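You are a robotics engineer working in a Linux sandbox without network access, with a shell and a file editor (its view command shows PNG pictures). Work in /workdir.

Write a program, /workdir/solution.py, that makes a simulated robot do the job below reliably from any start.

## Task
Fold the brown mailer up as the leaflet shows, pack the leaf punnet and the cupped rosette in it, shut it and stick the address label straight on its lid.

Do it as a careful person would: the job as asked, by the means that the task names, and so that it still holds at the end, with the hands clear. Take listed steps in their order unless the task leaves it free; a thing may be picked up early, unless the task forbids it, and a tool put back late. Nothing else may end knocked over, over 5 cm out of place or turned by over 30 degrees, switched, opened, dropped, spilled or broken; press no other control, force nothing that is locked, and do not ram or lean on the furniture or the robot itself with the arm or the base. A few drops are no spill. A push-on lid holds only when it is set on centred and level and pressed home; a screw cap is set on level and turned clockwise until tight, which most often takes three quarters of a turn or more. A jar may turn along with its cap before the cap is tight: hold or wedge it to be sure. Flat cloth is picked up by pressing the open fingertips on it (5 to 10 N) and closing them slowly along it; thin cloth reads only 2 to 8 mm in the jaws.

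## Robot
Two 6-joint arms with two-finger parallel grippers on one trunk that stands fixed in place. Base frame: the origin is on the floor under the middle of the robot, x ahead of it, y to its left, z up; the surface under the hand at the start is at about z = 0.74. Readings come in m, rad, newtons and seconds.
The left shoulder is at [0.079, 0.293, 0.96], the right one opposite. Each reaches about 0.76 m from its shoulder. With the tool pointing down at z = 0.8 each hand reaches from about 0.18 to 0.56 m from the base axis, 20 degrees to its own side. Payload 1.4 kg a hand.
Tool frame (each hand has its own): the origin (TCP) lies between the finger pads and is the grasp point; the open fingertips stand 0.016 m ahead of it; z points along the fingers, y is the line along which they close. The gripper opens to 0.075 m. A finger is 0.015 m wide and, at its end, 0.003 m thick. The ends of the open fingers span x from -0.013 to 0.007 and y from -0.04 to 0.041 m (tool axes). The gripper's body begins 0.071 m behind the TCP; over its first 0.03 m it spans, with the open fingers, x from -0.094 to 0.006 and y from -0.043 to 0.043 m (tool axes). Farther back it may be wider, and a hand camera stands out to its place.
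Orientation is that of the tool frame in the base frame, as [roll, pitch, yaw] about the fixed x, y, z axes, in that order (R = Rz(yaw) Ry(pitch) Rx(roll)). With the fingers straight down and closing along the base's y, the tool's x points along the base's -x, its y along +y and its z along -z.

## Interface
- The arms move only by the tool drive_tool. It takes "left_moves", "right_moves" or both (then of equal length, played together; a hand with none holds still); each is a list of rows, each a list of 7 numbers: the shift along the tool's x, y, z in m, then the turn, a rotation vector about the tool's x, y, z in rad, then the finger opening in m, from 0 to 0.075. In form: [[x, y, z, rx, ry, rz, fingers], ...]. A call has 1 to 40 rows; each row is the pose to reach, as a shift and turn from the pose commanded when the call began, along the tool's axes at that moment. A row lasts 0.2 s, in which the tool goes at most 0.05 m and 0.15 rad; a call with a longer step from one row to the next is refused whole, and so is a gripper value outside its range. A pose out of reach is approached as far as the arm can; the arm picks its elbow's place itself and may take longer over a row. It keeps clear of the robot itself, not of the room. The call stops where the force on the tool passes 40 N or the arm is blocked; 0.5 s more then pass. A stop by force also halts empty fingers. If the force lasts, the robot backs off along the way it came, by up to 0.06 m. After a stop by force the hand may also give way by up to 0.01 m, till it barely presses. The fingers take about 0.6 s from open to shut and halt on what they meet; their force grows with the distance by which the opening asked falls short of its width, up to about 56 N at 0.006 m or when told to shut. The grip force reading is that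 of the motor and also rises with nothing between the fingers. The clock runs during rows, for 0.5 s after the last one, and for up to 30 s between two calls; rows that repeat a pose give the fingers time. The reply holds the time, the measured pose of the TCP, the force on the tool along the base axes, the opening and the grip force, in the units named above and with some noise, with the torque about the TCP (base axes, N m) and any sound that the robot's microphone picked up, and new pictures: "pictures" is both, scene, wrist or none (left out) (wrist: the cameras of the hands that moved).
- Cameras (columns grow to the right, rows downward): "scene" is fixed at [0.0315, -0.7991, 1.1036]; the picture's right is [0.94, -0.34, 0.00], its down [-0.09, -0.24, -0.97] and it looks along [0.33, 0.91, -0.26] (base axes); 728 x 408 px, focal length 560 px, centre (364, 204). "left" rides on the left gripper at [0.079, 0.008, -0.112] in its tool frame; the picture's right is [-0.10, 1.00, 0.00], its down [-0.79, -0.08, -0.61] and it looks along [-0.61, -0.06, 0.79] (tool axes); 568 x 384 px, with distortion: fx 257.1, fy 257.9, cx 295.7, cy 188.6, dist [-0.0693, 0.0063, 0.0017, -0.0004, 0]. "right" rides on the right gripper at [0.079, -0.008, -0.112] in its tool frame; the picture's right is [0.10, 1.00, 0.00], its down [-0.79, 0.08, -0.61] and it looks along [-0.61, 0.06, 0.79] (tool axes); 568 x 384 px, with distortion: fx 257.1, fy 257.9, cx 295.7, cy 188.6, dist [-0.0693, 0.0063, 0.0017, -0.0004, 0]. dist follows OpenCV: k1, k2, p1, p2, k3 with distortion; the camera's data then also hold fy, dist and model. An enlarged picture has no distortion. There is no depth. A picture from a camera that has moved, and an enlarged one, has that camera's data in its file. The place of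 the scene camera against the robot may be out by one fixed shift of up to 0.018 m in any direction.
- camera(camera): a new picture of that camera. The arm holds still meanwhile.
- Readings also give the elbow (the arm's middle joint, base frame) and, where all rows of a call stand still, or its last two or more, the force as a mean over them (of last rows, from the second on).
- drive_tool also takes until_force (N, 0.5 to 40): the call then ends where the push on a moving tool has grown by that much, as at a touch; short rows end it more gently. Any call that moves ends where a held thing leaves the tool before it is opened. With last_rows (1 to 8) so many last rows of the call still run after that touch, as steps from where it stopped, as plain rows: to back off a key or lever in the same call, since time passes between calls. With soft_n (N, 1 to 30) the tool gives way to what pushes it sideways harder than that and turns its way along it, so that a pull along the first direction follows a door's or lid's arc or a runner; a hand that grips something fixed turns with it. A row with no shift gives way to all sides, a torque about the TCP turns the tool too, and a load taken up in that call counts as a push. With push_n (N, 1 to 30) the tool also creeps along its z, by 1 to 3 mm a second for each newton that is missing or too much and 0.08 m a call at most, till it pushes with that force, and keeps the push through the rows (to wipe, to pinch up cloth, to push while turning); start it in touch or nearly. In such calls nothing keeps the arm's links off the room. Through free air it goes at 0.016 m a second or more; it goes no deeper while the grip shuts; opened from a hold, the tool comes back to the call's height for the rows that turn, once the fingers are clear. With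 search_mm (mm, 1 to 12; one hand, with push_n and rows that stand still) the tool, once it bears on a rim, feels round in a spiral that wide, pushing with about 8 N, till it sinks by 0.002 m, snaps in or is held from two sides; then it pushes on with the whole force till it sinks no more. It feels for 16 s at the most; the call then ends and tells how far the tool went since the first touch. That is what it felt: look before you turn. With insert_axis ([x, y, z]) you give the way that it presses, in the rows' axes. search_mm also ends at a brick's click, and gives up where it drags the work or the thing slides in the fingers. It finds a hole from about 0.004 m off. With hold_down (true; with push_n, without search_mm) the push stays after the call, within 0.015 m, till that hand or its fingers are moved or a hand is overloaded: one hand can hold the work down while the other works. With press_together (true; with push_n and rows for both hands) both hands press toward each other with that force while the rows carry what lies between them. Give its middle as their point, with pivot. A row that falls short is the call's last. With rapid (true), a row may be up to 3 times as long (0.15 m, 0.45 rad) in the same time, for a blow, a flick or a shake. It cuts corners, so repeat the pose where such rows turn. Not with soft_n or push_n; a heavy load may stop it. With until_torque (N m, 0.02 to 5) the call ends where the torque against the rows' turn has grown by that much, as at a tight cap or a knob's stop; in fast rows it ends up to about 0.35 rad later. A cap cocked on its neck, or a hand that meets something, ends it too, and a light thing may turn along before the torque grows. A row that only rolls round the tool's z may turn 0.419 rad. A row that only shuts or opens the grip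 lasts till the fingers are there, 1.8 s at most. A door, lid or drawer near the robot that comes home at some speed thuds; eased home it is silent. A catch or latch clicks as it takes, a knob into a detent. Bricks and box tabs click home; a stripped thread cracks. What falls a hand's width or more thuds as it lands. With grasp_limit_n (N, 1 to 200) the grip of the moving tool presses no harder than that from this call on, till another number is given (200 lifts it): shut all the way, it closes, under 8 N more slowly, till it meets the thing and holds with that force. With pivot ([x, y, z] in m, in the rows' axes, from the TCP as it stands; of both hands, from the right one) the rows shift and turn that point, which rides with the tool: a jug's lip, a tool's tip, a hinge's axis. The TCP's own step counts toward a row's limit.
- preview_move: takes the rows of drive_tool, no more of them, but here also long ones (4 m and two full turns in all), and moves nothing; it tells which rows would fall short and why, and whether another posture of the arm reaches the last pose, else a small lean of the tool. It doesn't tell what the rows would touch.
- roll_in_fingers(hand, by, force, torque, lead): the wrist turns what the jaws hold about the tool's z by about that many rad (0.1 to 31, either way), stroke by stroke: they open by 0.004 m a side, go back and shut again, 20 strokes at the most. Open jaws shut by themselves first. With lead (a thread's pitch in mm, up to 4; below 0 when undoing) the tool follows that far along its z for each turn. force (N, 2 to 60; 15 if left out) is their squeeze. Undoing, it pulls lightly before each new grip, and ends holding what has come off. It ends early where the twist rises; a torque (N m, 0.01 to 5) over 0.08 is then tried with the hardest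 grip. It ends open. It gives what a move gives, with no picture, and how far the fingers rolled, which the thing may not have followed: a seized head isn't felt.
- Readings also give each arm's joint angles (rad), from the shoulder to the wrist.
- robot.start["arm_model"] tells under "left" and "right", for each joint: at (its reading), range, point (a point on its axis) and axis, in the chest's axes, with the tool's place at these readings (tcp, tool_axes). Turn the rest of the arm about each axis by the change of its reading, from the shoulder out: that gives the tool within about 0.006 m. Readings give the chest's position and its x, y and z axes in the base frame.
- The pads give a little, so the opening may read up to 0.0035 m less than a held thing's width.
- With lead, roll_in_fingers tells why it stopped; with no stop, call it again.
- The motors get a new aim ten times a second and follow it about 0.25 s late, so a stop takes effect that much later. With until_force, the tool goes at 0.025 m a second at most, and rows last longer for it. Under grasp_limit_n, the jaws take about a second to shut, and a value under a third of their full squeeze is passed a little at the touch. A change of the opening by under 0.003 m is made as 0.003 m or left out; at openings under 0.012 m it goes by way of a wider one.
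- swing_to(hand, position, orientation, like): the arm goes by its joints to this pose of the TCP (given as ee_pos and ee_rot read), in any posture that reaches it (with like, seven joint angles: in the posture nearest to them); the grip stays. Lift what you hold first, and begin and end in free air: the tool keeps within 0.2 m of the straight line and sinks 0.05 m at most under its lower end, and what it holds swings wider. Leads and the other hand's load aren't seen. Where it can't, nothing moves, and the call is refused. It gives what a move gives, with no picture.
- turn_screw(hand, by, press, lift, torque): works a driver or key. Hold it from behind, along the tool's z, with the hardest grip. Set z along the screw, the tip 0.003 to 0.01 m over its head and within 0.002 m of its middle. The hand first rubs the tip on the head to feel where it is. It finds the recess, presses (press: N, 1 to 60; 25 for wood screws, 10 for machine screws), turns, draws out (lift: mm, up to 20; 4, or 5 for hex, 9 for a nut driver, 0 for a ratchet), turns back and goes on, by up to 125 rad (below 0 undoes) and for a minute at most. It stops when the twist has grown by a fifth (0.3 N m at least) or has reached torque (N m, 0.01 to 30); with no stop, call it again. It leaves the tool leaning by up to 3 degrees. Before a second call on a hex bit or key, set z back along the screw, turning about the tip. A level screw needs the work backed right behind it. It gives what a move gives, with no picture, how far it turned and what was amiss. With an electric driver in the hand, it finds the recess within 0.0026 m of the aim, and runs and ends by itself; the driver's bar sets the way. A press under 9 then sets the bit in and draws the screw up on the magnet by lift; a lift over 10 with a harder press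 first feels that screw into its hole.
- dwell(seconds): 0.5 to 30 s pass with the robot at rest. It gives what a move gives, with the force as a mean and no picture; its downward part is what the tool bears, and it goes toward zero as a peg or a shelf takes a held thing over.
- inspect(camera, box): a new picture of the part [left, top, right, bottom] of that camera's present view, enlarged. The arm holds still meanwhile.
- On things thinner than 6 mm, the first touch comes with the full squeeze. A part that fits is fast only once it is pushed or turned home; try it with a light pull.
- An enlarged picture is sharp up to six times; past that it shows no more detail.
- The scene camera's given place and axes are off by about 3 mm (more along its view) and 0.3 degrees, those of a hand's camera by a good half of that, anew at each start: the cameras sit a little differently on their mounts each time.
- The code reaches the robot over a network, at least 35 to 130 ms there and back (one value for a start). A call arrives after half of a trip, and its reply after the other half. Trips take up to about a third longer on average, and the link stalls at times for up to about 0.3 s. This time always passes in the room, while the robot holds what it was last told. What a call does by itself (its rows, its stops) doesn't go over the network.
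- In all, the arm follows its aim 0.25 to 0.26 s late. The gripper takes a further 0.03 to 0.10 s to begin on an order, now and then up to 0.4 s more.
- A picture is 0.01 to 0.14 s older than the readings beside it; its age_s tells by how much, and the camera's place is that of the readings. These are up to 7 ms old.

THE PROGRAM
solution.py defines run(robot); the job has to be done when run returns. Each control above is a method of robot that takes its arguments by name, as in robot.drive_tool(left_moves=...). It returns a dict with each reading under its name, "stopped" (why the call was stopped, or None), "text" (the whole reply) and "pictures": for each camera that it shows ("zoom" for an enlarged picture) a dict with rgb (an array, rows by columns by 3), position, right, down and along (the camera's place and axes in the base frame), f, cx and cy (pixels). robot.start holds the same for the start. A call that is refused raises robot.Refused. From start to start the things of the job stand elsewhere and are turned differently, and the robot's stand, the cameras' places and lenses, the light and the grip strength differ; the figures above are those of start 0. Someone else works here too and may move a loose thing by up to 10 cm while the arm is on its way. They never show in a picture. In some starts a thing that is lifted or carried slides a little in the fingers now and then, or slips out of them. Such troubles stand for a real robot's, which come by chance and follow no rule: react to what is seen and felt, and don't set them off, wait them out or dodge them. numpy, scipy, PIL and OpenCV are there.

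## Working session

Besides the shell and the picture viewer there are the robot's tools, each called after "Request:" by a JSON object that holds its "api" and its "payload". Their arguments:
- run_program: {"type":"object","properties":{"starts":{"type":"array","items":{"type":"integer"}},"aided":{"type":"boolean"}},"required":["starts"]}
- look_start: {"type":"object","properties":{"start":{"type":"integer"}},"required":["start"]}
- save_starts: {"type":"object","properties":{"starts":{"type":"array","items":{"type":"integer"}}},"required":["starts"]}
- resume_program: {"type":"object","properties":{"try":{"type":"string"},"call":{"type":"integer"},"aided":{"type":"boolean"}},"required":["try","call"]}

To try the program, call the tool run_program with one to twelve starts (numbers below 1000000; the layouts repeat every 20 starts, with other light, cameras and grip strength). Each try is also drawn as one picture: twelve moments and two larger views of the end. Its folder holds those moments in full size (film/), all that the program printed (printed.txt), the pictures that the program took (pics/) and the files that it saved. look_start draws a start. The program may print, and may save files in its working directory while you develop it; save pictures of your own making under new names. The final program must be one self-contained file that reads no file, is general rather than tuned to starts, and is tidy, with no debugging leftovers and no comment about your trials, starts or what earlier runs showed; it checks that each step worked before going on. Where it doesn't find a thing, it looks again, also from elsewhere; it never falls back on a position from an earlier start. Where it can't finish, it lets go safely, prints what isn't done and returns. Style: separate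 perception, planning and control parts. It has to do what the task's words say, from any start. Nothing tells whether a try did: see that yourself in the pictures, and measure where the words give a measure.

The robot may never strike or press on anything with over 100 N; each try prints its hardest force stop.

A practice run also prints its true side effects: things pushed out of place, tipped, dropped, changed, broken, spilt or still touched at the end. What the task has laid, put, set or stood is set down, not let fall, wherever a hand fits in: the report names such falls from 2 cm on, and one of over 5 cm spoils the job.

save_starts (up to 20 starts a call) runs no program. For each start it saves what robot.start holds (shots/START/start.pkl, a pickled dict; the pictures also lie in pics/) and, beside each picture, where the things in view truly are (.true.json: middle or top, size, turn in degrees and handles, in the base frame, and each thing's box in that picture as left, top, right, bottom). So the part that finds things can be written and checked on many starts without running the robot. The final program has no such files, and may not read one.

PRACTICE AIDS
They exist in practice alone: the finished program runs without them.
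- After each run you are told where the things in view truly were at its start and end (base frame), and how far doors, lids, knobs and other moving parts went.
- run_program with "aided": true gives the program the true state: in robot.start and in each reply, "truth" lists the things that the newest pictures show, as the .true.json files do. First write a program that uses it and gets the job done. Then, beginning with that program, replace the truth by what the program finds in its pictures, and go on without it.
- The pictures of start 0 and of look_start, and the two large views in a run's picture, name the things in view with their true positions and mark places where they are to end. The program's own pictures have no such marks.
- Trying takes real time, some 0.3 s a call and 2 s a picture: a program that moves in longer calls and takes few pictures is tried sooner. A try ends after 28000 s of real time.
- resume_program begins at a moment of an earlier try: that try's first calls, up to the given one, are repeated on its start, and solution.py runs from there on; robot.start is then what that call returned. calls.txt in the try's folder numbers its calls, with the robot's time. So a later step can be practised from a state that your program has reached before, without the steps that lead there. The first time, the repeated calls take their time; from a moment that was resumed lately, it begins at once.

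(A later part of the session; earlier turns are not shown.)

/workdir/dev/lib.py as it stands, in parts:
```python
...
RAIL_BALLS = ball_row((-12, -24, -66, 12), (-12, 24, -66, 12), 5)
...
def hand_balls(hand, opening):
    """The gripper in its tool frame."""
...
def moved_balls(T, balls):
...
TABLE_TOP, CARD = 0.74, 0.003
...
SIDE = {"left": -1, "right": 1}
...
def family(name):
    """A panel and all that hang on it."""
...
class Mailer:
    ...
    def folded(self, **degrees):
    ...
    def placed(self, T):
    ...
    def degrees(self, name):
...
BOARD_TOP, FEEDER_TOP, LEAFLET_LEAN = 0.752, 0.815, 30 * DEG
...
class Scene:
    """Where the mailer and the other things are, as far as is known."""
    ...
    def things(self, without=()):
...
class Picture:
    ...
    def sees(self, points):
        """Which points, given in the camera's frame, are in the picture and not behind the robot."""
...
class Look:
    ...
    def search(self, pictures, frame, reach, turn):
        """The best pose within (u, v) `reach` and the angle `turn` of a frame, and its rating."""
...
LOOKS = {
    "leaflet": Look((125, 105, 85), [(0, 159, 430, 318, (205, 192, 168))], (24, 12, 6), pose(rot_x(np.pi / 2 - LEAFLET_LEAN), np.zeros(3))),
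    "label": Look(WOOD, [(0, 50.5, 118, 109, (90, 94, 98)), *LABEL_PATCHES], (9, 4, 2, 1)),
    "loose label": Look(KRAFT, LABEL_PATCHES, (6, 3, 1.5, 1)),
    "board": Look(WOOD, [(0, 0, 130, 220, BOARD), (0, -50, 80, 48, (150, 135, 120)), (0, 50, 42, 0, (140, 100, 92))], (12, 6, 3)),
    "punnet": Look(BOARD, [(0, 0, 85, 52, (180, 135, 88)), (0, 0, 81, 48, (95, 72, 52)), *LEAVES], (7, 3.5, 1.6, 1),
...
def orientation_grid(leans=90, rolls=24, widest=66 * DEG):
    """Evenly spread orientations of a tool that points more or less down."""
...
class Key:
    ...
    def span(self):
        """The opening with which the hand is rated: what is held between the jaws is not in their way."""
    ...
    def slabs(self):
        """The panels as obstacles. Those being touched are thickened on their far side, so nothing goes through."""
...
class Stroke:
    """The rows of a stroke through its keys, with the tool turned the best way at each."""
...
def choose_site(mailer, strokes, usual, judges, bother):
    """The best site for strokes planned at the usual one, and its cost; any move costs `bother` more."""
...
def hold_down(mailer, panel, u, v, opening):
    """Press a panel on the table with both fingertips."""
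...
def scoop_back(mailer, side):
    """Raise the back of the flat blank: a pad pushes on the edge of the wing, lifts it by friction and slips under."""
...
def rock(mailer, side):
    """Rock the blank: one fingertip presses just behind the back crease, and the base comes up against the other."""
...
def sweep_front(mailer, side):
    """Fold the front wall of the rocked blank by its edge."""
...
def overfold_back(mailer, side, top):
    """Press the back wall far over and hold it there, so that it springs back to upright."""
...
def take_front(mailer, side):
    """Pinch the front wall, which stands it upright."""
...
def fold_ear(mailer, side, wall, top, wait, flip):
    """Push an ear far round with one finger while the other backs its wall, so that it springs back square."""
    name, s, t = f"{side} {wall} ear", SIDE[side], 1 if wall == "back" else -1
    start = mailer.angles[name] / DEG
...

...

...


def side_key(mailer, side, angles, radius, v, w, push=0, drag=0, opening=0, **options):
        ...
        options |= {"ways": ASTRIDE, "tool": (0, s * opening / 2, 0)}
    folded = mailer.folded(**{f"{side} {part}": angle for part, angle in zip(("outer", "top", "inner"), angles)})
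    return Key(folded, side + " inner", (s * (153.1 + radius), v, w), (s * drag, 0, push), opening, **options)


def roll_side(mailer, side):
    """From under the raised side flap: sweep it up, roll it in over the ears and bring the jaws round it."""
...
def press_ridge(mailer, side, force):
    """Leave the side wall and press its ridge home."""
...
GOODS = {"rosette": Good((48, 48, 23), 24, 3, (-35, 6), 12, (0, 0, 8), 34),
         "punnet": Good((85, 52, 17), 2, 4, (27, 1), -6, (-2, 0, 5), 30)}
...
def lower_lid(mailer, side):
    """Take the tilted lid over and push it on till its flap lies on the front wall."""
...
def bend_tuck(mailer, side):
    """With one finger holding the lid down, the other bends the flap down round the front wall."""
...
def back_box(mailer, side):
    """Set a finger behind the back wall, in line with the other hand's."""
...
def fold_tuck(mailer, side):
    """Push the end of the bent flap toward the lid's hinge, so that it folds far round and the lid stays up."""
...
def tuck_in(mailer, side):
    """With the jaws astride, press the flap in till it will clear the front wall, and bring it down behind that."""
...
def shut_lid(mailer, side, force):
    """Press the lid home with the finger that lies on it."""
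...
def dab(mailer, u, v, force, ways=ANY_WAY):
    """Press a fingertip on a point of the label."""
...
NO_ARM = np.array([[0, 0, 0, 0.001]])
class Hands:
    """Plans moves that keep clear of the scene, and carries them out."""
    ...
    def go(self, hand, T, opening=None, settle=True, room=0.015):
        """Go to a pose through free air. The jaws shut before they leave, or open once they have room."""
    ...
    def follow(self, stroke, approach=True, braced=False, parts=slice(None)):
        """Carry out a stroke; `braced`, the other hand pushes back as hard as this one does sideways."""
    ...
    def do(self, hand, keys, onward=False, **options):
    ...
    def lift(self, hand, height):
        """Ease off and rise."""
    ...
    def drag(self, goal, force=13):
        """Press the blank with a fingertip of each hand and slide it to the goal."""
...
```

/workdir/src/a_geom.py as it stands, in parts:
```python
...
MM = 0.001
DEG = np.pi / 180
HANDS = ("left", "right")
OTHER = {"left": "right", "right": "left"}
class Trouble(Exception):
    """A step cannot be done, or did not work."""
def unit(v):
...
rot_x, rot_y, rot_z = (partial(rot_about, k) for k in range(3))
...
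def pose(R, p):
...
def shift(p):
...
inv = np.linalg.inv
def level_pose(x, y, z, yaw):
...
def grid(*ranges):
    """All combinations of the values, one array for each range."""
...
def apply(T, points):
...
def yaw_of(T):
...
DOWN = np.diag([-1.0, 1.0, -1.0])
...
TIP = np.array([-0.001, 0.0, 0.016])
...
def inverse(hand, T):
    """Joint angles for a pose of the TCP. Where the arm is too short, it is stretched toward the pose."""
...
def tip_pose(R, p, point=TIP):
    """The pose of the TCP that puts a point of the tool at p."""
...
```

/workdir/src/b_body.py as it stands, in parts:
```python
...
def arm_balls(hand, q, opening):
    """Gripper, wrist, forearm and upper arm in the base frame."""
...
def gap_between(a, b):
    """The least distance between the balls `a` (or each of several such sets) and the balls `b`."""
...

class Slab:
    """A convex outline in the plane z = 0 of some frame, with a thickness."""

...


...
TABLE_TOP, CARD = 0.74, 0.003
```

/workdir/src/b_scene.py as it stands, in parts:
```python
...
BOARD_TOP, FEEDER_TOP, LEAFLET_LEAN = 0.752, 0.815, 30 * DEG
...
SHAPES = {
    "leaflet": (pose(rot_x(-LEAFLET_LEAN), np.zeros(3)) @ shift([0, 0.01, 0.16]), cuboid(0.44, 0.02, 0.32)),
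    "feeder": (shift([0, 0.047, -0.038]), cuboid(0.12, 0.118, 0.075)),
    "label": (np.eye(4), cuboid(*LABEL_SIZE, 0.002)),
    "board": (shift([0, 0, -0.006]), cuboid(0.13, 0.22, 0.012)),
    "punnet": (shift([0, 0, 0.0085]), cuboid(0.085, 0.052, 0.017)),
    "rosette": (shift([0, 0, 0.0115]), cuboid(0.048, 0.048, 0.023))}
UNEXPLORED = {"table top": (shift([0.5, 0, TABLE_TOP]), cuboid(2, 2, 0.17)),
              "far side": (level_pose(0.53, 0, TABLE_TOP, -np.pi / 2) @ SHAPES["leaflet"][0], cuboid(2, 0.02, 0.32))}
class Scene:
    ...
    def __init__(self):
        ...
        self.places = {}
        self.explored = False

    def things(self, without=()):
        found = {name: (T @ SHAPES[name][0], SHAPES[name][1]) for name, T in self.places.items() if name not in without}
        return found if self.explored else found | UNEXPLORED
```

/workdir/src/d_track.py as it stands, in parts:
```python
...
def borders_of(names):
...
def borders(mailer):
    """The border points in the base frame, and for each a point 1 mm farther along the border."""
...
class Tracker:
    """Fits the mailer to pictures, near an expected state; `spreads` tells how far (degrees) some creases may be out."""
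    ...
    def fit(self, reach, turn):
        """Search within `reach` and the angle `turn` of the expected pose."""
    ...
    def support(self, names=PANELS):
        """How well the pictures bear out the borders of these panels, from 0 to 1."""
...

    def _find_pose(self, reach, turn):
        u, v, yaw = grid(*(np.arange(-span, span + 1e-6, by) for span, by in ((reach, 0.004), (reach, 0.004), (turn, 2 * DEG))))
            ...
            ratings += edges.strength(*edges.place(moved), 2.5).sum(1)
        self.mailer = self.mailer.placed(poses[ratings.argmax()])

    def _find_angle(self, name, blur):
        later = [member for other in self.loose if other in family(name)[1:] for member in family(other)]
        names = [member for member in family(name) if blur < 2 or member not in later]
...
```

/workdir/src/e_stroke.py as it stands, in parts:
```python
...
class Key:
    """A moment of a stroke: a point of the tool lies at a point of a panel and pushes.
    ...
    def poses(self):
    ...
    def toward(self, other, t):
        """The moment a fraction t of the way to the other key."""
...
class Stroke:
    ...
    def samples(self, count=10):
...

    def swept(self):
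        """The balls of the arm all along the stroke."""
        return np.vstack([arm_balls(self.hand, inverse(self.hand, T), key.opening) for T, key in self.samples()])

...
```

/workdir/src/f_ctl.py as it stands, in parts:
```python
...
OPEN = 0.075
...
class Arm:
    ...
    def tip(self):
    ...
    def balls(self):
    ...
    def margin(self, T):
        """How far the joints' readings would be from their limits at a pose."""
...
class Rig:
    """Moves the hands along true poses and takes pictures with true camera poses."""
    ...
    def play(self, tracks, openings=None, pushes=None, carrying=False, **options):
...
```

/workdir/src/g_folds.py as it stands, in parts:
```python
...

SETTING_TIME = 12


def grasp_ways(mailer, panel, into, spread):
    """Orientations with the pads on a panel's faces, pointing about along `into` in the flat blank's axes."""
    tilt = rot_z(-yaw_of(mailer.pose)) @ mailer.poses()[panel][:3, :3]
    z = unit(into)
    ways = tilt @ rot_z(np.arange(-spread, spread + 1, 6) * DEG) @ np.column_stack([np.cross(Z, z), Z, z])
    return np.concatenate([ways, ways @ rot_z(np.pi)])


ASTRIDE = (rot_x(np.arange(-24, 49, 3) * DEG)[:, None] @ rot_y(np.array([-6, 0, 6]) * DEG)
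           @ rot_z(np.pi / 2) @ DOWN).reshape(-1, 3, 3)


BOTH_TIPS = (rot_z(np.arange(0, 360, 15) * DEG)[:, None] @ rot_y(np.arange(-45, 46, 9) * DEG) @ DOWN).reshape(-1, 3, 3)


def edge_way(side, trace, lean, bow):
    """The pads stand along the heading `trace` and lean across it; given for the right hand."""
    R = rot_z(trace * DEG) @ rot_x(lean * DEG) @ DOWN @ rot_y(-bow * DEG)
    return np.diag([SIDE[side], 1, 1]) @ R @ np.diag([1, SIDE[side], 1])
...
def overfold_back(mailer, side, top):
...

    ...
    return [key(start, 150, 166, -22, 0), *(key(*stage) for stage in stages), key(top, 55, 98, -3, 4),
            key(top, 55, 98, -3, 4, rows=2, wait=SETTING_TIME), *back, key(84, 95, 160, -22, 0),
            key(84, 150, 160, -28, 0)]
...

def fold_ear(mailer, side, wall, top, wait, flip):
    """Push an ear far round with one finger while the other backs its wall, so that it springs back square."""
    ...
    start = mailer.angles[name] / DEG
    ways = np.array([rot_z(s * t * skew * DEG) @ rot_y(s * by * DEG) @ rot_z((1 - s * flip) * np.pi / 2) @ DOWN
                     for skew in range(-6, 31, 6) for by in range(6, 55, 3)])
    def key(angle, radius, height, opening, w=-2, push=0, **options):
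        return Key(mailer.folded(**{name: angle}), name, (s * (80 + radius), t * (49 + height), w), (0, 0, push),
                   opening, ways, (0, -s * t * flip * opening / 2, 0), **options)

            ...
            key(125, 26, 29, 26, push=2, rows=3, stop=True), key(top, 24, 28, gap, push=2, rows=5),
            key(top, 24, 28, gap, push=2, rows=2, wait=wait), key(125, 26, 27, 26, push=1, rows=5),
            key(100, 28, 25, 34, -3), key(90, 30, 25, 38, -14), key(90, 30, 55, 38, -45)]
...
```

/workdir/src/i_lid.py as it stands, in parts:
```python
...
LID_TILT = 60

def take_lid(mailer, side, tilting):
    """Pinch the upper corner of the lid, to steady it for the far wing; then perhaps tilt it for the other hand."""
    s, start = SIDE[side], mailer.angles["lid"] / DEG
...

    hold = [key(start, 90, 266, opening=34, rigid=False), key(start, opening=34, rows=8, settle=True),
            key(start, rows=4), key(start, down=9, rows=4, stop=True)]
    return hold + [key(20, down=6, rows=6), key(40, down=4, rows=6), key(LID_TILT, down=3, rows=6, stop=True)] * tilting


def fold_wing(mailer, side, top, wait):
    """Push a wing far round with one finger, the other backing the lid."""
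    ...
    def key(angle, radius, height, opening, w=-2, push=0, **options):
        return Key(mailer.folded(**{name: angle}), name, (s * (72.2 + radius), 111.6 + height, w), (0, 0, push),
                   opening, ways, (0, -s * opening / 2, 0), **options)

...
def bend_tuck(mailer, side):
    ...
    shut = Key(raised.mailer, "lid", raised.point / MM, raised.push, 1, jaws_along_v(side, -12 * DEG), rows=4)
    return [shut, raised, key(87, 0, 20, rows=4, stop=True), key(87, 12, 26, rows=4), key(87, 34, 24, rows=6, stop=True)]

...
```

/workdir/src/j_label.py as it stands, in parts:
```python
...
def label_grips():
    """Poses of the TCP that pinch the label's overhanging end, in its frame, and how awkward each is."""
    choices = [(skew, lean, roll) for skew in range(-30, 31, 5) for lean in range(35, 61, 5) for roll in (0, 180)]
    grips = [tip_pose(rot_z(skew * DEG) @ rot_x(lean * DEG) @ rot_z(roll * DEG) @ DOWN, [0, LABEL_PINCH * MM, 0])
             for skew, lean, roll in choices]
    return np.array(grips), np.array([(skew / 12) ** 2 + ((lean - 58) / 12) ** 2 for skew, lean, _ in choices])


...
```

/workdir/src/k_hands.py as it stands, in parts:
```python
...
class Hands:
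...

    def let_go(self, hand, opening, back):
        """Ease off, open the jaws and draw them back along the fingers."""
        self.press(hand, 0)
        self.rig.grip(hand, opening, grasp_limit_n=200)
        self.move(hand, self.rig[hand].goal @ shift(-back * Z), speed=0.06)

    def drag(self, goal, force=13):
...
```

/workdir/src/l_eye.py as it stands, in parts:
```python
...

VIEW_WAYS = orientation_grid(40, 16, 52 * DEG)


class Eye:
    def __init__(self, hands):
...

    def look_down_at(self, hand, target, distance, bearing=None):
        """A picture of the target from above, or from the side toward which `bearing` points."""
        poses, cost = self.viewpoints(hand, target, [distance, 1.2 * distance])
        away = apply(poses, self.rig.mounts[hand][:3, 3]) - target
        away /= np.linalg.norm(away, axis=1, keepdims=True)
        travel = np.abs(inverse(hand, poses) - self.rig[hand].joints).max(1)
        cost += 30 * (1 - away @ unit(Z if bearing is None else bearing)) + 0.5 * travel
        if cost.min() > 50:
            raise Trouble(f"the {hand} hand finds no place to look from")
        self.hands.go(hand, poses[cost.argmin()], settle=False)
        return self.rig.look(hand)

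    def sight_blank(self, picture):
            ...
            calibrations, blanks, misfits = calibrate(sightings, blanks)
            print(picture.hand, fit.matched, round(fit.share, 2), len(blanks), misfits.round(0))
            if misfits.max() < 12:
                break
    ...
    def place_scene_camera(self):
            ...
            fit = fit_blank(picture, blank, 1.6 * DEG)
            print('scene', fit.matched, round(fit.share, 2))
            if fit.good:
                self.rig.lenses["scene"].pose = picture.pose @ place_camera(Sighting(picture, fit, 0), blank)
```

```bash
cd /workdir/src; python3 - <<'E'
import re
def sub(f,a,b,n=1):
    s=open(f).read(); assert a in s,(f,a); open(f,'w').write(s.replace(a,b,n))
sub('b_body.py','''class Slab:''','''def behind_balls(eyes, points, balls):
    """Which of the points (columns) the balls hide from each eye (rows)."""
    rays, centres = points - eyes[:, None], balls[:, :3] - eyes[:, None]
    lengths = np.linalg.norm(rays, axis=2, keepdims=True)
    along = rays / lengths @ centres.swapaxes(1, 2)
    beside = (centres ** 2).sum(2)[:, None] - along ** 2
    return ((along > 0) & (along < lengths) & (beside < balls[:, 3] ** 2)).any(2)


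class Slab:''')
sub('b_scene.py','''        found = {name: (T @ SHAPES[name][0], SHAPES[name][1]) for name, T in self.places.items() if name not in without}
        return found if self.explored else found | UNEXPLORED''','''        """The obstacles besides the mailer, and where there may be some that have not been seen yet."""
        places = self.places | ({"feeder": self.places["label"]} if "label" in self.places else {})
        found = {name: (T @ SHAPES[name][0], SHAPES[name][1]) for name, T in places.items()}
        found |= {name: UNEXPLORED[name] for name in self.unexplored}
        return {name: block for name, block in found.items() if name not in without}

    def level_at(self, T):
        """The height of what lies under a pose: the board or the table."""
        on_board = "board" in self.places and (np.abs((inv(self.places["board"]) @ T)[:2, 3]) < [0.07, 0.115]).all()
        return BOARD_TOP if on_board else TABLE_TOP''')
sub('b_scene.py','self.explored = False','self.unexplored = set(UNEXPLORED)')
sub('b_scene.py','''UNEXPLORED = {''','''EVERYTHING = [*SHAPES, "far side"]
UNEXPLORED = {''')
sub('e_stroke.py','''    def swept(self):
        """The balls of the arm all along the stroke."""
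        return np.vstack([arm_balls(self.hand, inverse(self.hand, T), key.opening) for T, key in self.samples()])''',
'''    def swept(self, move=np.eye(4)):
        """The balls of the arm all along the stroke, were the mailer moved so."""
        return np.vstack([arm_balls(self.hand, inverse(self.hand, move @ T), key.opening) for T, key in self.samples()])''')
sub('k_hands.py','''    def let_go(self, hand, opening, back):
        """Ease off, open the jaws and draw them back along the fingers."""
        self.press(hand, 0)
        self.rig.grip(hand, opening, grasp_limit_n=200)
        self.move(hand, self.rig[hand].goal @ shift(-back * Z), speed=0.06)
''','''    def let_go(self, hand):
        """Ease off, open the jaws and draw them back along the fingers."""
        arm = self.rig[hand]
        self.press(hand, 0)
        self.rig.grip(hand, max(arm.opening, arm.width + 0.006, 0.027), grasp_limit_n=200)
        ends = [arm.goal @ shift(-back * Z) for back in (0.075, 0.05, 0.03)]
        self.move(hand, next((T for T in ends if arm.margin(T) > 0.03), shift(0.05 * Z) @ arm.goal), speed=0.06)

    def carry(self, hand, panel, goal, down=0):
        """Move with a held panel till the mailer is in the goal's state."""
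        arm, start = self.rig[hand], self.scene.mailer
        grasp = inv(start.poses()[panel]) @ arm.goal
        self.move(hand, *(start.toward(goal, t).poses()[panel] @ grasp for t in np.arange(1, 9) / 8), speed=0.06, push=-down * Z)
        self.scene.mailer = goal

    def make_way(self, stroke):
        """Park the other hand if it is near the stroke."""
        other = OTHER[stroke.hand]
        if gap_between(stroke.swept(), self.rig[other].balls()) < 0.07:
            self.park(other)
''')
sub('g_folds.py','''SETTING_TIME = 12

''','''SETTING_TIME = 12


class Spring:
    """How far to fold a crease so that it stays at some angle: it keeps a share of what is beyond its elastic range."""

    ELASTIC, FARTHEST = 9, 160

    def __init__(self):
        self.shares, self.folds = [0.67], {}

    def top_for(self, name, rest):
        top, rested = self.folds.get(name, (self.ELASTIC, 0))
        return min(top + (rest - rested) / np.median(self.shares), self.FARTHEST)

    def note(self, name, top, rest):
        if 0.5 < rest / (top - self.ELASTIC) < 0.85:
            self.folds[name] = top, rest
            self.shares.append(rest / (top - self.ELASTIC))

''')
sub('g_folds.py','def fold_ear(mailer, side, wall, top, wait, flip):','def fold_ear(mailer, side, wall, top):')
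sub('g_folds.py','(1 - s * flip) * np.pi / 2','(1 - s * t) * np.pi / 2')
sub('g_folds.py','(0, -s * t * flip * opening / 2, 0)','(0, -s * opening / 2, 0)')
sub('g_folds.py','wait=wait','wait=SETTING_TIME')
sub('i_lid.py','def fold_wing(mailer, side, top, wait):','def fold_wing(mailer, side, top):')
sub('i_lid.py','wait=wait','wait=SETTING_TIME')
sub('i_lid.py','''def take_lid(mailer, side, tilting):
    """Pinch the upper corner of the lid, to steady it for the far wing; then perhaps tilt it for the other hand."""''','''def take_lid(mailer, side):
    """Pinch the upper corner of the lid, to steady it for the far wing, and then tilt it for the other hand."""''')
sub('i_lid.py','''    hold = [key(start, 90, 266, opening=34, rigid=False), key(start, opening=34, rows=8, settle=True),
            key(start, rows=4), key(start, down=9, rows=4, stop=True)]
    return hold + [key(20, down=6, rows=6), key(40, down=4, rows=6), key(LID_TILT, down=3, rows=6, stop=True)] * tilting
''','''    return [key(start, 90, 266, opening=34, rigid=False), key(start, opening=34, rows=8, settle=True),
            key(start, rows=4), key(start, down=9, rows=4, stop=True), key((start + LID_TILT) / 2), key(LID_TILT)]
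''')
sub('i_lid.py','''    return [shut, raised, key(87, 0, 20, rows=4, stop=True), key(87, 12, 26, rows=4), key(87, 34, 24, rows=6, stop=True)]''',
'''    return [shut, raised, key(87, 0, 20, rows=4, stop=True), key(87, 12, 26, rows=4), key(87, 34, 24, rows=6, stop=True),
            key(87, 10, 3, over_tuck=8, rows=6), key(65, 15, over_lid=10, over_tuck=5), key(50, 15, over_lid=25, over_tuck=15)]''')
s=open('i_lid.py').read().rstrip()+'''


def press_lid(mailer, force):
    """Press the front of the nearly shut lid down."""
    start = mailer.degrees("lid")

    def key(lid, w, push=0, **options):
        return Key(mailer.folded(lid=lid, tuck=180 - lid), "lid", (0, 196, w), (0, 0, push), **options)

    return [key(start, -25), key(start, -4), key(90, -1.5, force, rows=6), key(90, -1.5, force, rows=4), key(90, -2, rows=3), key(90, -30)]

'''
open('i_lid.py','w').write(s)
s=open('h_goods.py').read().rstrip()+'''


def set_in(mailer, good, held):
    """The way of a good down into the box; `held` is its pose in the tool frame."""
    T = good.place @ inv(held)
    return [Key(mailer, "base", apply(T, TIP) / MM + (0, -back, up), opening=good.size[1] / MM, ways=T[:3, :3])
            for back, up in ((45, 90), (0, 78), (0, 8), (0, -1))]

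'''
open('h_goods.py','w').write(s)
sub('j_label.py','''    """Poses of the TCP that pinch the label's overhanging end, in its frame, and how awkward each is."""
    choices = [(skew, lean, roll) for skew in range(-30, 31, 5) for lean in range(35, 61, 5) for roll in (0, 180)]
    grips = [tip_pose(rot_z(skew * DEG) @ rot_x(lean * DEG) @ rot_z(roll * DEG) @ DOWN, [0, LABEL_PINCH * MM, 0])
             for skew, lean, roll in choices]
    return np.array(grips), np.array([(skew / 12) ** 2 + ((lean - 58) / 12) ** 2 for skew, lean, _ in choices])
''','''    """Poses of the TCP that pinch the label's overhanging end, in its frame; how it is then held; how awkward each is."""
    skew, lean, roll = grid(np.arange(-30, 31, 5), np.arange(35, 61, 5), (0, 180))

    def grips(leans):
        return tip_pose(rot_z(skew * DEG) @ rot_x(leans * DEG) @ rot_z(roll * DEG) @ DOWN, [0, LABEL_PINCH * MM, 0])

    return grips(lean), inv(grips(90)), (skew / 12) ** 2 + ((lean - 58) / 12) ** 2


def choose_label_grip(label, mailers, judge):
    """The best pose for taking the label and laying it on one of these mailers, how it is then held, and the cost."""
    grips, helds, cost = label_grips()
    cost = cost + sum(judge.cost(label @ grips @ shift(-back * Z), 0.04, {}) for back in (0, 0.05))
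    cost += np.min([sum(judge.cost(np.concatenate([lay_label(mailer, held)[k].poses() for held in helds]), 0, {}) for k in (0, -1))
                    for mailer in mailers], axis=0)
    return label @ grips[cost.argmin()], helds[cost.argmin()], cost.min()
''')
E
sed -n '/def run/,$p' ../dev/e52.py | cut -c1-420; echo; sed -n '/def run/,$p' ../dev/e53.py | cut -c1-420; grep -l "peel\|(25,100)" ../dev/e5*.py ../dev/e4*.py
```

```text
def run(robot):
    L=lab(robot); L.see('x'); L.pics='scene'; flat(L); h,o='left','right'
    S=L.plan(h,fold_tuck(L.M,h),NONE,False); L.run(S,False,True); L.see('folded'); L.save('folded')
    if L.M.angles['tuck']<1.0: return
    K=tuck_in(L.M,h); print([round(k.opening*1000) for k in K]); L.run(L.plan(h,K,None,False),True,True); L.see('in'); L.save('in'); flat(L)
    if L.M.angles['tuck']<1.5: return
    b=L.rig[o]; L.rig.play({o:L.rig.line(o,[shift(L.F([0,.02,0]))@b.goal],.05)},None,{o:[0,0,0]})
    L.run(L.plan(h,[here(L,h,tuck_in(L.M,h)[-1])]+shut_lid(L.M,h,12),NONE,False),False); L.see('up'); L.park(o); flat(L)
    dabs(L,h,((0,15,6),(0,36,6),(0,40,12))); L.park(h); L.robot.dwell(seconds=20); L.see('end'); L.save('parked')

def run(robot):
    L=lab(robot); h,o='right','left'; a=L.rig[h]; L.pics='scene'; flat(L); pick(L)
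    held=inv(tip_pose(rot_z(PHI*DEG)@rot_x(np.pi/2)@rot_z(np.pi)@DOWN,[0,-.023,0]))
    def z(n): print(n,lab_t(L)); zoom(L,n,'scene',apply(L.M.pose,[.02,0,.07]),45)
    S=L.plan(h,lay_label(L.M,held),NONE); n=stops(S)
    if S.cost>100: return
    L.run(part(S,0,n[0])); z('z0'); L.run(part(S,n[0],n[1]),False); z('z1'); L.run(part(S,n[1],None),False); z('z2')
    K=dab(L.M,0,22,6); D=L.plan(o,[Key(L.M,'base',(15,25,100))]+K[:4]); L.run(D); z('z3'); L.save('laid')
    T=a.goal; low=lambda g,d: shift(L.F(d))@T@shift([0,np.sign(T[2,1])*g/2,0])
    L.rig.play({h:[low(.004*k,[0,0,0]) for k in(1,2,3,3,3)]},{h:[.004,.008,.012,.012,.012]}); z('z4')
    L.path(h,[low(.012,[0,-.035,0.004])],.02); z('z5'); L.path(h,[low(.012,[0.03,-.04,0.02]),low(.012,[0.12,-.04,0.06])]); L.park(h)
    K=[here(L,o,K[3])]+K[4:]+sum([dab(L.M,0,v,6) for v in(8,-6,-18,-30,31)],[]); L.run(L.plan(o,K),False); L.unhold(o,60); z('z6'); L.save('dabbed'); L.park(o); L.see('end')
    zoom(L,'z7','scene',apply(L.M.pose,[.025,0,.064]),25)
../dev/e46.py
../dev/e49.py
```

```bash
cd /workdir/dev; grep -n -A9 "^def pick" e49.py | cut -c1-330; grep -n -A4 "^def dabs" e4*.py e5*.py | cut -c1-300 | head -8
```

```text
2:def pick(L):
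3-    h='right'; a=L.rig[h]; F=pose(rot_z(-106*DEG),[.419,-.427,.815]); G=F@lgrip(PHI,LAM,-1,0)
4-    L.go(h,G@shift([0,0,-.05]),.04); L.path(h,[G@shift([0,0,-.02])]); L.rig.settle(h); L.path(h,[G]); L.rig.settle(h); print(a.lag()*1000,L.robot.calls); zoom(L,'y0','scene',F[:3,3],60)
5-    L.rig.grip(h,0,6); print(a.width,lab_t(L)); zoom(L,'y1','scene',F[:3,3],60)
6-    L.path(h,[shift(F[:3,:3]@d)@G for d in ([0,.003,.015],[0,.012,.03],[0,.025,.05],[0,.025,.1])],.03); print(lab_t(L)); zoom(L,'y2','scene',a.tip(),60); L.save('peeled')
7-def run(robot):
8-    L=lab(robot); h,o='right','left'; a=L.rig[h]; L.pics='scene'; flat(L); pick(L)
9-    held=inv(tip_pose(rot_z(PHI*DEG)@rot_x(np.pi/2)@rot_z(np.pi)@DOWN,[0,-.023,0]))
10-    def z(n): print(n,lab_t(L)); zoom(L,n,'scene',apply(L.M.pose,[.02,0,.07]),45)
11-    S=L.plan(h,lay_label(L.M,held),NONE); n=stops(S)
e52.py:1:def dabs(L,o,places):
e52.py-2-    K=[]
e52.py-3-    for u,v,f in places:
e52.py-4-        k=dab(L.M,u,v,f); k[0].point[2]+=.012; k[-1].point[2]+=.012; k[1].rows=4; k[-1].stop=True; k[-1].rows=4; K+=k
e52.py-5-    L.run(L.plan(o,K,None,False))
```

```bash
cd /workdir/src; python3 - <<'E'
def sub(f,a,b,n=1):
    s=open(f).read(); assert a in s,(f,a); open(f,'w').write(s.replace(a,b,n))
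sub('l_eye.py','''            print(picture.hand, fit.matched, round(fit.share, 2), len(blanks), misfits.round(0))
''','')
sub('l_eye.py','''            print('scene', fit.matched, round(fit.share, 2))
''','')
sub('l_eye.py','''VIEW_WAYS = orientation_grid(40, 16, 52 * DEG)
''','''VIEW_WAYS = orientation_grid(40, 16, 52 * DEG)
OUTER_SPOTS = [(0.42, 0.32), (0.33, 0.25), (0.5, 0.2), (0.35, 0.45), (0.4, 0.0)]
USUAL_SIDE = {"board": "left", "punnet": "left", "rosette": "left", "label": "right"}
''')
sub('l_eye.py','''    def look_down_at(self, hand, target, distance, bearing=None):
        """A picture of the target from above, or from the side toward which `bearing` points."""
        poses, cost = self.viewpoints(hand, target, [distance, 1.2 * distance])
        away = apply(poses, self.rig.mounts[hand][:3, 3]) - target
        away /= np.linalg.norm(away, axis=1, keepdims=True)
        travel = np.abs(inverse(hand, poses) - self.rig[hand].joints).max(1)
        cost += 30 * (1 - away @ unit(Z if bearing is None else bearing)) + 0.5 * travel
        if cost.min() > 50:
            raise Trouble(f"the {hand} hand finds no place to look from")
        self.hands.go(hand, poses[cost.argmin()], settle=False)
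        return self.rig.look(hand)
''','''    def aim(self, hand, points, distance, bearing=Z):
        """Bring a hand's camera to where it sees the points, from above or from the side of the bearing."""
        points = np.reshape(points, (-1, 3))[::1 + np.size(points) // 90]
        target, arm = (points.min(0) + points.max(0)) / 2, self.rig[hand]
        poses, cost = self.viewpoints(hand, target, [distance, 1.2 * distance])
        cameras, lens = poses @ self.rig.mounts[hand], self.rig.lenses[hand]
        away = cameras[:, :3, 3] - target
        cost += 30 * (1 - away @ unit(bearing) / np.linalg.norm(away, axis=1)) + 0.5 * np.abs(inverse(hand, poses) - arm.joints).max(1)
        own = moved_balls(inv(self.rig.mounts[hand]), np.vstack([hand_balls(hand, arm.width), RAIL_BALLS]))
        for k in np.argsort(cost)[:150]:
            local = apply(inv(cameras[k]), points)
            hidden = (behind_balls(cameras[k, None, :3, 3], points, self.rig[OTHER[hand]].balls())[0] | ~lens.sees(local)
                      | behind_balls(np.zeros((1, 3)), local, own[own[:, 2] > own[:, 3]])[0])
            cost[k] -= 14 * (1 - hidden.mean())
        if cost.min() > 40:
            raise Trouble(f"the {hand} hand finds no place to look from")
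        self.hands.go(hand, poses[cost.argmin()], settle=False)

    def look_down_at(self, hand, target, distance, bearing=Z):
        self.aim(hand, target, distance, bearing)
        return self.rig.look(hand)
''')
s=open('l_eye.py').read().rstrip()+'''

    def survey(self):
        """Calibrate the arms and the fixed camera on the flat blank, and find the things round it."""
        for hand in HANDS:
            self.hands.park(hand, OPEN)
        for hand in HANDS:
            self.calibrate_arm(hand)
            self.hands.park(hand)
        self.place_scene_camera()
        self.find_leaflet()
        for name in USUAL_SIDE:
            self.find(name)
        self.scene.unexplored.remove("table top")

    def find_leaflet(self):
        """Find where the leaflet stands; till then the arms keep off the whole far side of the table."""
        pictures = [self.rig.look("scene")]
        for hand in HANDS:
            s = SIDE[hand]
            pictures.append(self.look_down_at(hand, [0.6, -s * 0.05, 0.76], 0.45, [-1, -s * 0.4, 1]))
            self.hands.park(hand)
        T, rating = LOOKS["leaflet"].search(pictures, level_pose(0.68, 0, TABLE_TOP, -np.pi / 2), (0.35, 0.2), 50 * DEG)
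        if rating > 0.3:
            self.scene.places["leaflet"] = T
            self.scene.unexplored.remove("far side")

    def find(self, name):
        """Look for a thing where it was last seen, and then all over the table; tell the hand that is nearest to it."""
        usual = USUAL_SIDE[name]
        spots = [(x, -SIDE[hand] * y) for hand in (usual, OTHER[usual]) for x, y in OUTER_SPOTS]
        last = self.scene.places.get(name)
        if last is not None and self.look_closely(name, last, 0.03):
            return nearest_hand(self.scene.places[name])
        for x, y in ([] if last is None else [last[:2, 3]]) + spots:
            frame = level_pose(x, y, FEEDER_TOP if name == "label" else BOARD_TOP, -np.pi / 2)
            picture = self.look_down_at(self.free_hand(frame), frame[:3, 3], 0.33)
            guess, _ = LOOKS[name].search([picture], frame, (0.27, 0.22), np.pi)
            if self.look_closely(name, guess, 0.012):
                return nearest_hand(self.scene.places[name])
        raise Trouble(f"the {name} was not found")

    def free_hand(self, T):
        """The hand nearest to a pose, with the other one out of its way."""
        hand = nearest_hand(T)
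        if np.linalg.norm((self.rig[OTHER[hand]].tip() - T[:3, 3])[:2]) < 0.3:
            self.hands.park(OTHER[hand])
        return hand

    def look_closely(self, name, guess, reach):
        """Whether the thing lies within reach of the guess; if so, its place is noted."""
        look, hand = LOOKS[name], self.free_hand(guess)
        if name in GOODS:
            guess = level_pose(*guess[:2, 3], self.scene.level_at(guess), yaw_of(guess))
        corners = apply(guess, (min(look.radius, 0.075) + reach) * np.c_[(*grid((-1, 1), (-1, 1)), np.zeros(4))])
        self.aim(hand, corners, 0.3 if name == "board" else 0.22)
        picture = self.rig.look(hand) if name == "board" else self.zoom(hand, corners)
        T, rating = look.search([picture], guess, (reach, reach), np.pi)
        if rating > 0.25:
            self.scene.places[name] = T
        return rating > 0.25

    def track(self, hand, spreads, reach=0.016):
        """Measure where the mailer is and how it is folded; `spreads` tells by how many degrees some creases may be out."""
        expected, s = self.scene.mailer, SIDE[hand]
        points = borders(expected)[0]
        watched = points[borders_of(["base", "front", "back", *spreads])]
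        pictures = []
        for bearing in ((0.35 * s, -0.25, 1), (s, -0.3, 1), (0, -0.8, 1), (-0.2 * s, 0.2, 1)):
            self.aim(hand, watched, 0.28, expected.site()[:3, :3] @ bearing)
            pictures += [self.zoom(camera, points) for camera in ([hand] if pictures else [hand, "scene"])]
            tracker = Tracker(pictures, expected, spreads, self.scene.things())
            tracker.fit(reach, 8 * DEG)
            if tracker.sure():
                break
        if tracker.support() < 0.3:
            raise Trouble("the mailer is not where it was expected")
        self.scene.mailer = tracker.mailer


def nearest_hand(T):
    return "left" if T[1, 3] > 0 else "right"
'''
open('l_eye.py','w').write(s)
sub('d_track.py','''    def _find_pose(''','''    def sure(self):
        return self.support() > 0.4 and all(self.doubt[name] < 2.5 * DEG and self.support([name]) > 0.3 for name in self.loose)

    def _find_pose(''')
E
cat > m_job.py <<'E'


# ======================================================================
# The job
# ======================================================================

def usual_site(x, yaw=-90):
    return level_pose(x, 0, TABLE_TOP + CARD / 2, yaw * DEG)


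def side_parts(side):
    return [f"{side} {part}" for part in ("outer", "top", "inner")]


class Job:
    """The steps in their order. Each is repeated, from what the pictures then show, till it has worked."""

    def __init__(self, robot):
        self.rig, self.scene, self.spring = Rig(robot), Scene(), Spring()
        self.hands = Hands(self.rig, self.scene)
        self.eye = Eye(self.hands)
        self.holds = {}

    @property
    def mailer(self):
        return self.scene.mailer

    def stages(self):
        return {"finding the things": self.eye.survey, "raising the walls": self.raise_walls,
                "folding the sides": self.fold_sides, "packing": self.pack, "folding the wings": self.fold_wings,
                "shutting the lid": self.shut, "sticking the label on": self.label}

    def achieve(self, name, least, step, tries=4):
        """Repeat a step till the crease rests at that angle or more."""
        self.repeat(f"the {name} fold", lambda: self.mailer.degrees(name) >= least, step, family(name), tries)

    def repeat(self, what, done, step, creases=(), tries=4):
        for _ in range(tries):
            if done():
                return
            try:
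                step()
            except Trouble as trouble:
                print(f"{what}: {trouble}; looking again")
                self.recover(creases)
        if not done():
            raise Trouble(f"{what} did not work")

    def recover(self, creases):
        """Clear the hands off the mailer and measure it afresh."""
        self.clear()
        self.eye.track(nearest_hand(self.mailer.pose), dict.fromkeys(creases, 35), 0.04)

    def clear(self):
        for hand in sorted(HANDS, key=self.holds.__contains__):
            if self.rig[hand].tip()[2] < 0.99 or hand in self.holds:
                self.release(hand)
        for hand in HANDS:
            self.hands.park(hand)

    def release(self, hand):
        self.holds.pop(hand, None)
        self.hands.let_go(hand)

    def release_all(self):
        for hand in list(self.holds):
            self.release(hand)

    # ------------------------------------------------------------------ holding the mailer, and moving it

    def team(self, hand, hold, *works, without=()):
        """The other hand's hold, which keeps out of the way of this hand's strokes, and those strokes."""
        strokes = [self.hands.plan(hand, keys, NO_ARM, without) for keys in works]
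        return [self.hands.plan(OTHER[hand], hold, np.vstack([stroke.swept() for stroke in strokes]), without), *strokes]

    def hold(self, stroke, panel, **options):
        self.release_all()
        self.hands.make_way(stroke)
        self.hands.follow(stroke, **options)
        self.holds[stroke.hand] = panel

    def site_for(self, strokes, usual, bother):
        return choose_site(self.mailer, strokes, usual, {hand: self.hands.judge(hand, NO_ARM) for hand in HANDS}, bother)

    def drag_for(self, plan, usual):
        """Drag the open blank to where the planned strokes are easy; tell which hand should work."""
        drafts = {hand: plan(self.mailer.placed(usual), hand, without=EVERYTHING) for hand in HANDS}
        for bother in (3, 8, 30):
            options = {hand: self.site_for(drafts[hand], usual, bother) for hand in HANDS}
            hand = min(HANDS, key=lambda h: options[h][1])
            if np.allclose(options[hand][0], self.mailer.site()):
                break
            self.hands.drag(options[hand][0])
            self.hands.park(OTHER[hand])
            self.eye.track(hand, {}, 0.024)
        return hand

    def bring(self, hand, site, swept=NO_ARM):
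        """Take the mailer to the site by its front wall and hold it down there, clear of the other arm's way."""
        other = OTHER[hand]
        if self.holds.get(hand) != "front":
            self.release_all()
            keys, there = take_front(self.mailer, hand), take_front(self.mailer.placed(site), hand)[-1]
            cost = sum(self.hands.judge(hand, way).cost(key.poses(), key.span(), key.slabs())
                       for key, way in ((keys[0], NO_ARM), (there, swept)))
            self.hold(Stroke(self.hands.judge(hand, NO_ARM), keys, cost), "front")
            low = self.rig[hand].goal
            self.hands.lift(hand, 0.015)
            self.hands.move(hand, low)
            self.eye.track(other, {"front": 6, "back": 4}, 0.02)
        self.hands.park(other)
        self.hands.press(hand, 0)
        self.hands.carry(hand, "front", self.mailer.placed(site @ inv(self.mailer.site()) @ self.mailer.pose))
        self.hands.press(hand, 20)
        self.eye.track(other, {"front": 4}, 0.02)
        if abs(apply(inv(self.mailer.poses()["front"]), self.rig[hand].tip())[2]) > 0.008:
            raise Trouble("the front wall is not between the fingers")

    def overfold(self, hand, name, rest, keys_for, spreads):
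        """Fold a crease so far that it should spring back to `rest`, and learn from where it does."""
        top = self.spring.top_for(name, rest)
        self.hands.do(hand, keys_for(top))
        self.scene.mailer = self.mailer.folded(**{name: rest})
        self.eye.track(hand, {name: 15} | spreads)
        self.spring.note(name, top, self.mailer.degrees(name))

    # ------------------------------------------------------------------ the front and back walls

    def raise_walls(self):
        self.achieve("back", 22, self.scoop)
        self.achieve("front", 35, self.sweep)
        self.achieve("back", 84, self.set_back)

    def plan_scoop(self, mailer, hand, **options):
        return self.team(hand, hold_down(mailer, "base", -25 * SIDE[hand], -12, 75), scoop_back(mailer, hand), **options)

    def plan_sweep(self, mailer, hand, **options):
        return self.team(hand, rock(mailer, OTHER[hand]), sweep_front(mailer, hand), **options)

    def plan_set_back(self, mailer, hand, **options):
        hold = hold_down(mailer, OTHER[hand] + " inner", -175 * SIDE[hand], 0, 60)
        return self.team(hand, hold, overfold_back(mailer, hand, self.spring.top_for("back", 92)), **options)

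    def scoop(self):
        self.release_all()
        hand = self.drag_for(self.plan_scoop, usual_site(0.29))
        self.hold(self.plan_scoop(self.mailer, hand)[0], "base")
        self.eye.track(hand, {}, 0.008)
        self.hands.do(hand, scoop_back(self.mailer, hand))
        self.release_all()
        self.hands.park(OTHER[hand])
        self.eye.track(hand, {"back": 20, "lid": 8})

    def sweep(self):
        def plan(mailer, hand, **options):
            return self.plan_sweep(mailer, hand, **options) + self.plan_set_back(mailer.folded(front=50), hand, **options)

        self.release_all()
        hand = self.drag_for(plan, usual_site(0.34))
        before = self.mailer
        self.hold(self.plan_sweep(before, hand)[0], "back")
        self.hands.do(hand, sweep_front(before, hand))
        self.scene.mailer = self.mailer.folded(front=50)
        self.hold(self.plan_set_back(before.folded(front=50), hand)[0], "inner")
        self.eye.track(hand, {"front": 25, "back": 12, "lid": 5})

    def set_back(self):
        if "inner" not in self.holds.values():
            self.hold(self.plan_set_back(self.mailer, self.drag_for(self.plan_set_back, usual_site(0.34)))[0], "inner")
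        hand = OTHER[next(iter(self.holds))]
        self.overfold(hand, "back", 91, partial(overfold_back, self.mailer, hand), {"lid": 8, "front": 5})

    # ------------------------------------------------------------------ the sides

    def fold_sides(self):
        self.release_all()
        for side in sorted(HANDS, key=lambda side: self.plan_side(side)[2]):
            for wall in ("back", "front"):
                self.achieve(f"{side} {wall} ear", 86, partial(self.set_ear, side, wall))
            self.repeat(f"the {side} wall", lambda: self.side_stands(side), partial(self.roll, side), side_parts(side))

    def side_stands(self, side):
        outer, top, inner = map(self.mailer.degrees, side_parts(side))
        return outer > 80 and top + inner > 165

    def plan_side(self, side):
        """The site at which to fold a side, the room that the working arm then needs, and the cost."""
        usual = usual_site(0.39, -90 - 7 * SIDE[side])
        mailer, ears = self.mailer.placed(usual).folded(front=90), {f"{side} {wall} ear": 92 for wall in ("back", "front")}
        works = [fold_ear(mailer, side, wall, 148) for wall in ("back", "front")] + [roll_side(mailer.folded(**ears), side)]
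        strokes = self.team(side, take_front(mailer, OTHER[side])[-1:], *works, without=EVERYTHING)
        site, cost = self.site_for(strokes, usual, 0.5)
        return site, np.vstack([stroke.swept(site @ inv(usual)) for stroke in strokes[1:]]), cost

    def hold_for_side(self, side):
        if self.holds.get(OTHER[side]) != "front":
            self.bring(OTHER[side], *self.plan_side(side)[:2])

    def set_ear(self, side, wall):
        self.hold_for_side(side)
        self.overfold(side, f"{side} {wall} ear", 93, partial(fold_ear, self.mailer, side, wall), {"back": 5})

    def roll(self, side):
        """Tip the mailer to get a finger under the side, roll that in, squeeze it and push its tabs home."""
        self.hold_for_side(side)
        hands, arm, holder = self.hands, self.rig[side], OTHER[side]
        mailer, low = self.mailer, self.rig[holder].goal
        stroke = hands.plan(side, roll_side(mailer, side))
        hands.lift(holder, 0.021)
        self.scene.mailer = mailer.folded(**{side + " outer": 7})
        hands.follow(stroke, parts=slice(1))
        hands.move(holder, low)
        hands.press(holder, 20)
        hands.follow(stroke, approach=False, parts=slice(1, None))
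        self.rig.grip(side, 0, rows=8, grasp_limit_n=8)
        hands.move(side, shift(-0.01 * Z) @ arm.goal, speed=0.015, push=-14 * Z)
        hands.press(side, 0)
        self.rig.grip(side, 0.013, grasp_limit_n=200)
        self.rig.grip(side, 0.03)
        self.scene.mailer = mailer.folded(**dict.fromkeys(side_parts(side), 90))
        hands.do(side, press_ridge(self.mailer, side, 18), onward=True)
        self.eye.track(side, dict.fromkeys(side_parts(side), 12) | {"back": 5})

    # ------------------------------------------------------------------ the goods

    def plan_finish(self):
        """The site at which to pack, shut and label the box."""
        usual, plan = usual_site(0.4), partial(self.hands.plan, other_arm=NO_ARM, without=EVERYTHING)
        box = self.mailer.placed(usual)
        winged = box.folded(**{side + " wing": 92 for side in HANDS})
        label = self.scene.places["label"]
        _, held, _ = choose_label_grip(label, [box.placed(usual_site(0.39, yaw)) for yaw in (-100, -90, -80)],
                                       self.hands.judge(nearest_hand(label), NO_ARM, ["label", "feeder"]))
        strokes = [*(plan(nearest_hand(self.scene.places[name]), set_in(box, good, inv(good.grip))) for name, good in GOODS.items()),
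                   *(stroke for side in HANDS for stroke in self.team(side, take_lid(box, OTHER[side]), fold_wing(box, side, 148), without=EVERYTHING)),
                   *self.plan_flap(winged.folded(lid=50, tuck=20), without=EVERYTHING),
                   *[plan(nearest_hand(label), lay_label(winged.folded(lid=90, tuck=90), held))] * 2]
        return self.site_for(strokes, usual, 1)[0]

    def pack(self):
        self.bring(next(iter(self.holds), "left"), self.plan_finish())
        self.clear()
        for name in GOODS:
            self.repeat(f"packing the {name}", lambda: name not in self.scene.places, partial(self.put_in, name))

    def put_in(self, name):
        good, hands = GOODS[name], self.hands
        hand = self.eye.find(name)
        arm = self.rig[hand]
        self.eye.track(hand, {})
        grasps = self.scene.places[name] @ good.turns @ good.grip
        grasp = grasps[hands.judge(hand, without=["board", name]).cost(grasps, OPEN, {}).argmin()]
        hands.go(hand, shift(0.045 * Z) @ grasp, OPEN)
        hands.move(hand, grasp)
        self.rig.settle(hand)
        self.rig.grip(hand, 0, rows=10, grasp_limit_n=good.squeeze)
        width = arm.width
        if abs(width - good.size[1]) > 0.008:
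            raise Trouble(f"the {name} is not in the jaws")
        hands.move(hand, shift(0.06 * Z) @ grasp, carrying=True)
        del self.scene.places[name]
        before, above, near, down = (key.poses()[0] for key in set_in(self.mailer, good, inv(good.grip)))
        hands.go(hand, before, settle=False)
        for T, speed in ((above, 0.04), (near, 0.03)):
            hands.move(hand, T, speed=speed, carrying=True)
            self.rig.settle(hand)
        hands.move(hand, down, speed=0.015, carrying=True)
        self.rig.grip(hand, width + 0.006)
        hands.move(hand, above, before)
        self.rig.grip(hand, OPEN, grasp_limit_n=200)

    # ------------------------------------------------------------------ the lid

    def fold_wings(self):
        self.eye.track("left", {"lid": 5})
        for side in ("right", "left"):
            self.achieve(side + " wing", 86, partial(self.set_wing, side))

    def hold_lid(self, hand):
        if self.holds.get(hand) != "lid":
            other = OTHER[hand]
            self.hold(self.team(other, take_lid(self.mailer, hand), fold_wing(self.mailer, other, 148))[0], "lid", parts=slice(-1))
            self.eye.track(other, {"lid": 5})

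    def set_wing(self, side):
        self.hold_lid(OTHER[side])
        self.overfold(side, side + " wing", 93, partial(fold_wing, self.mailer, side), {"lid": 5})

    def shut(self):
        self.repeat("shutting the lid", lambda: self.mailer.degrees("lid") >= 87, self.advance_lid, ["lid", "tuck"], 9)
        self.clear()

    def advance_lid(self):
        lid, tuck = self.mailer.degrees("lid"), self.mailer.degrees("tuck")
        if tuck < 8 or lid < 30:
            self.bend_flap()
        elif tuck < 58:
            self.fold_flap()
        elif lid < 68:
            self.tuck_flap()
        else:
            self.release_all()
            self.hands.do("left", press_lid(self.mailer, 15))
            self.eye.track("left", {"lid": 6})

    def bend_flap(self):
        self.hold_lid("right")
        self.hands.park("left")
        self.hands.carry("right", "lid", self.mailer.folded(lid=LID_TILT), down=4)
        self.eye.track("left", {"lid": 6, "tuck": 5})
        keys = lower_lid(self.mailer, "left")
        self.hands.do("left", keys[:3])
        self.release("right")
        self.hands.park("right")
        self.hands.do("left", keys[3:] + bend_tuck(self.mailer, "left"), onward=True)
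        self.eye.track("left", {"lid": 12, "tuck": 14})

    def plan_flap(self, mailer, **options):
        return self.team("left", back_box(mailer.folded(lid=36, tuck=110), "right"), fold_tuck(mailer, "left"),
                         tuck_in(mailer.folded(lid=44, tuck=72), "left"), **options)

    def back_up(self):
        if self.holds.get("right") != "back":
            self.hold(self.plan_flap(self.mailer)[0], "back", keeps_shape=True)

    def fold_flap(self):
        self.back_up()
        self.hands.do("left", fold_tuck(self.mailer, "left"), braced=True)
        self.eye.track("left", {"lid": 10, "tuck": 20})

    def tuck_flap(self):
        self.back_up()
        self.hands.do("left", tuck_in(self.mailer, "left"), braced=True)
        self.hands.move("right", shift(0.02 * self.mailer.pose[:3, 1]) @ self.rig["right"].goal, push=np.zeros(3))
        self.hands.do("left", shut_lid(self.mailer, "left", 12), onward=True)
        self.release("right")
        self.hands.park("right")
        self.eye.track("left", {"lid": 20, "tuck": 12}, 0.028)

    # ------------------------------------------------------------------ the label

    def label(self):
        self.repeat("the label", lambda: "label" not in self.scene.places, self.stick_label)

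    def stick_label(self):
        hand = self.eye.find("label")
        held = self.peel(hand)
        self.lay(hand, held)
        self.scene.places["feeder"] = self.scene.places.pop("label")
        self.clear()

    def peel(self, hand):
        """Pinch the label's free end and peel it off its feeder; tell how it lies in the hand."""
        label, hands = self.scene.places["label"], self.hands
        grip, held, cost = choose_label_grip(label, [self.mailer], hands.judge(hand, NO_ARM, ["label", "feeder"]))
        if cost > 100:
            raise Trouble("the label cannot be brought to the lid")
        hands.go(hand, grip @ shift(-0.05 * Z), 0.04)
        for T in (grip @ shift(-0.02 * Z), grip):
            hands.move(hand, T)
            self.rig.settle(hand)
        self.rig.grip(hand, 0, rows=6)
        ways = np.array([(0, 3, 15), (0, 12, 30), (0, 25, 50), (0, 25, 100)]) * MM
        hands.move(hand, *shift(ways @ label[:3, :3].T) @ grip, speed=0.03)
        return held

    def lay(self, hand, held):
        """Roll the label on, pin it with the other hand, slide the finger out from under it and dab it down."""
        hands, other, mailer = self.hands, OTHER[hand], self.mailer
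        hands.do(hand, lay_label(mailer, held))
        pin = dab(mailer, 0, 22, 6)
        hands.do(other, [Key(mailer, "base", (15, 25, 100)), *pin[:4]])
        T = self.rig[hand].goal
        opened = [T @ shift(np.sign(T[2, 1]) * width / 2 * Y) for width in (0.004, 0.008, 0.012, 0.012, 0.012)]
        hands.play({hand: opened}, {hand: [0.004, 0.008, 0.012]})
        ways = np.array([(0, -35, 4), (30 * SIDE[hand], -40, 20), (120 * SIDE[hand], -40, 60)]) * MM
        hands.move(hand, *shift(ways @ mailer.pose[:3, :3].T) @ opened[-1], speed=0.025)
        hands.park(hand)
        hands.do(other, pin[4:] + [key for v in (8, -6, -18, -30, 31) for key in dab(mailer, 0, v, 6)], onward=True)


def run(robot):
    job = Job(robot)
    stages = job.stages()
    try:
        for name, stage in list(stages.items()):
            stage()
            del stages[name]
    except (Trouble, robot.Refused) as trouble:
        print(f"Giving up: {trouble}. Not done: {', '.join(stages)}.")
        job.clear()
E
python3 - <<'E'
def sub(f,a,b,n=1):
    s=open(f).read(); assert a in s,(f,a); open(f,'w').write(s.replace(a,b,n))
sub('m_job.py','''            self.hold(self.plan_flap(self.mailer)[0], "back", keeps_shape=True)
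''','''            mailer = self.mailer
            self.hold(self.plan_flap(mailer)[0], "back")
            self.scene.mailer = mailer
''')
E
```

```text
(no output)
```

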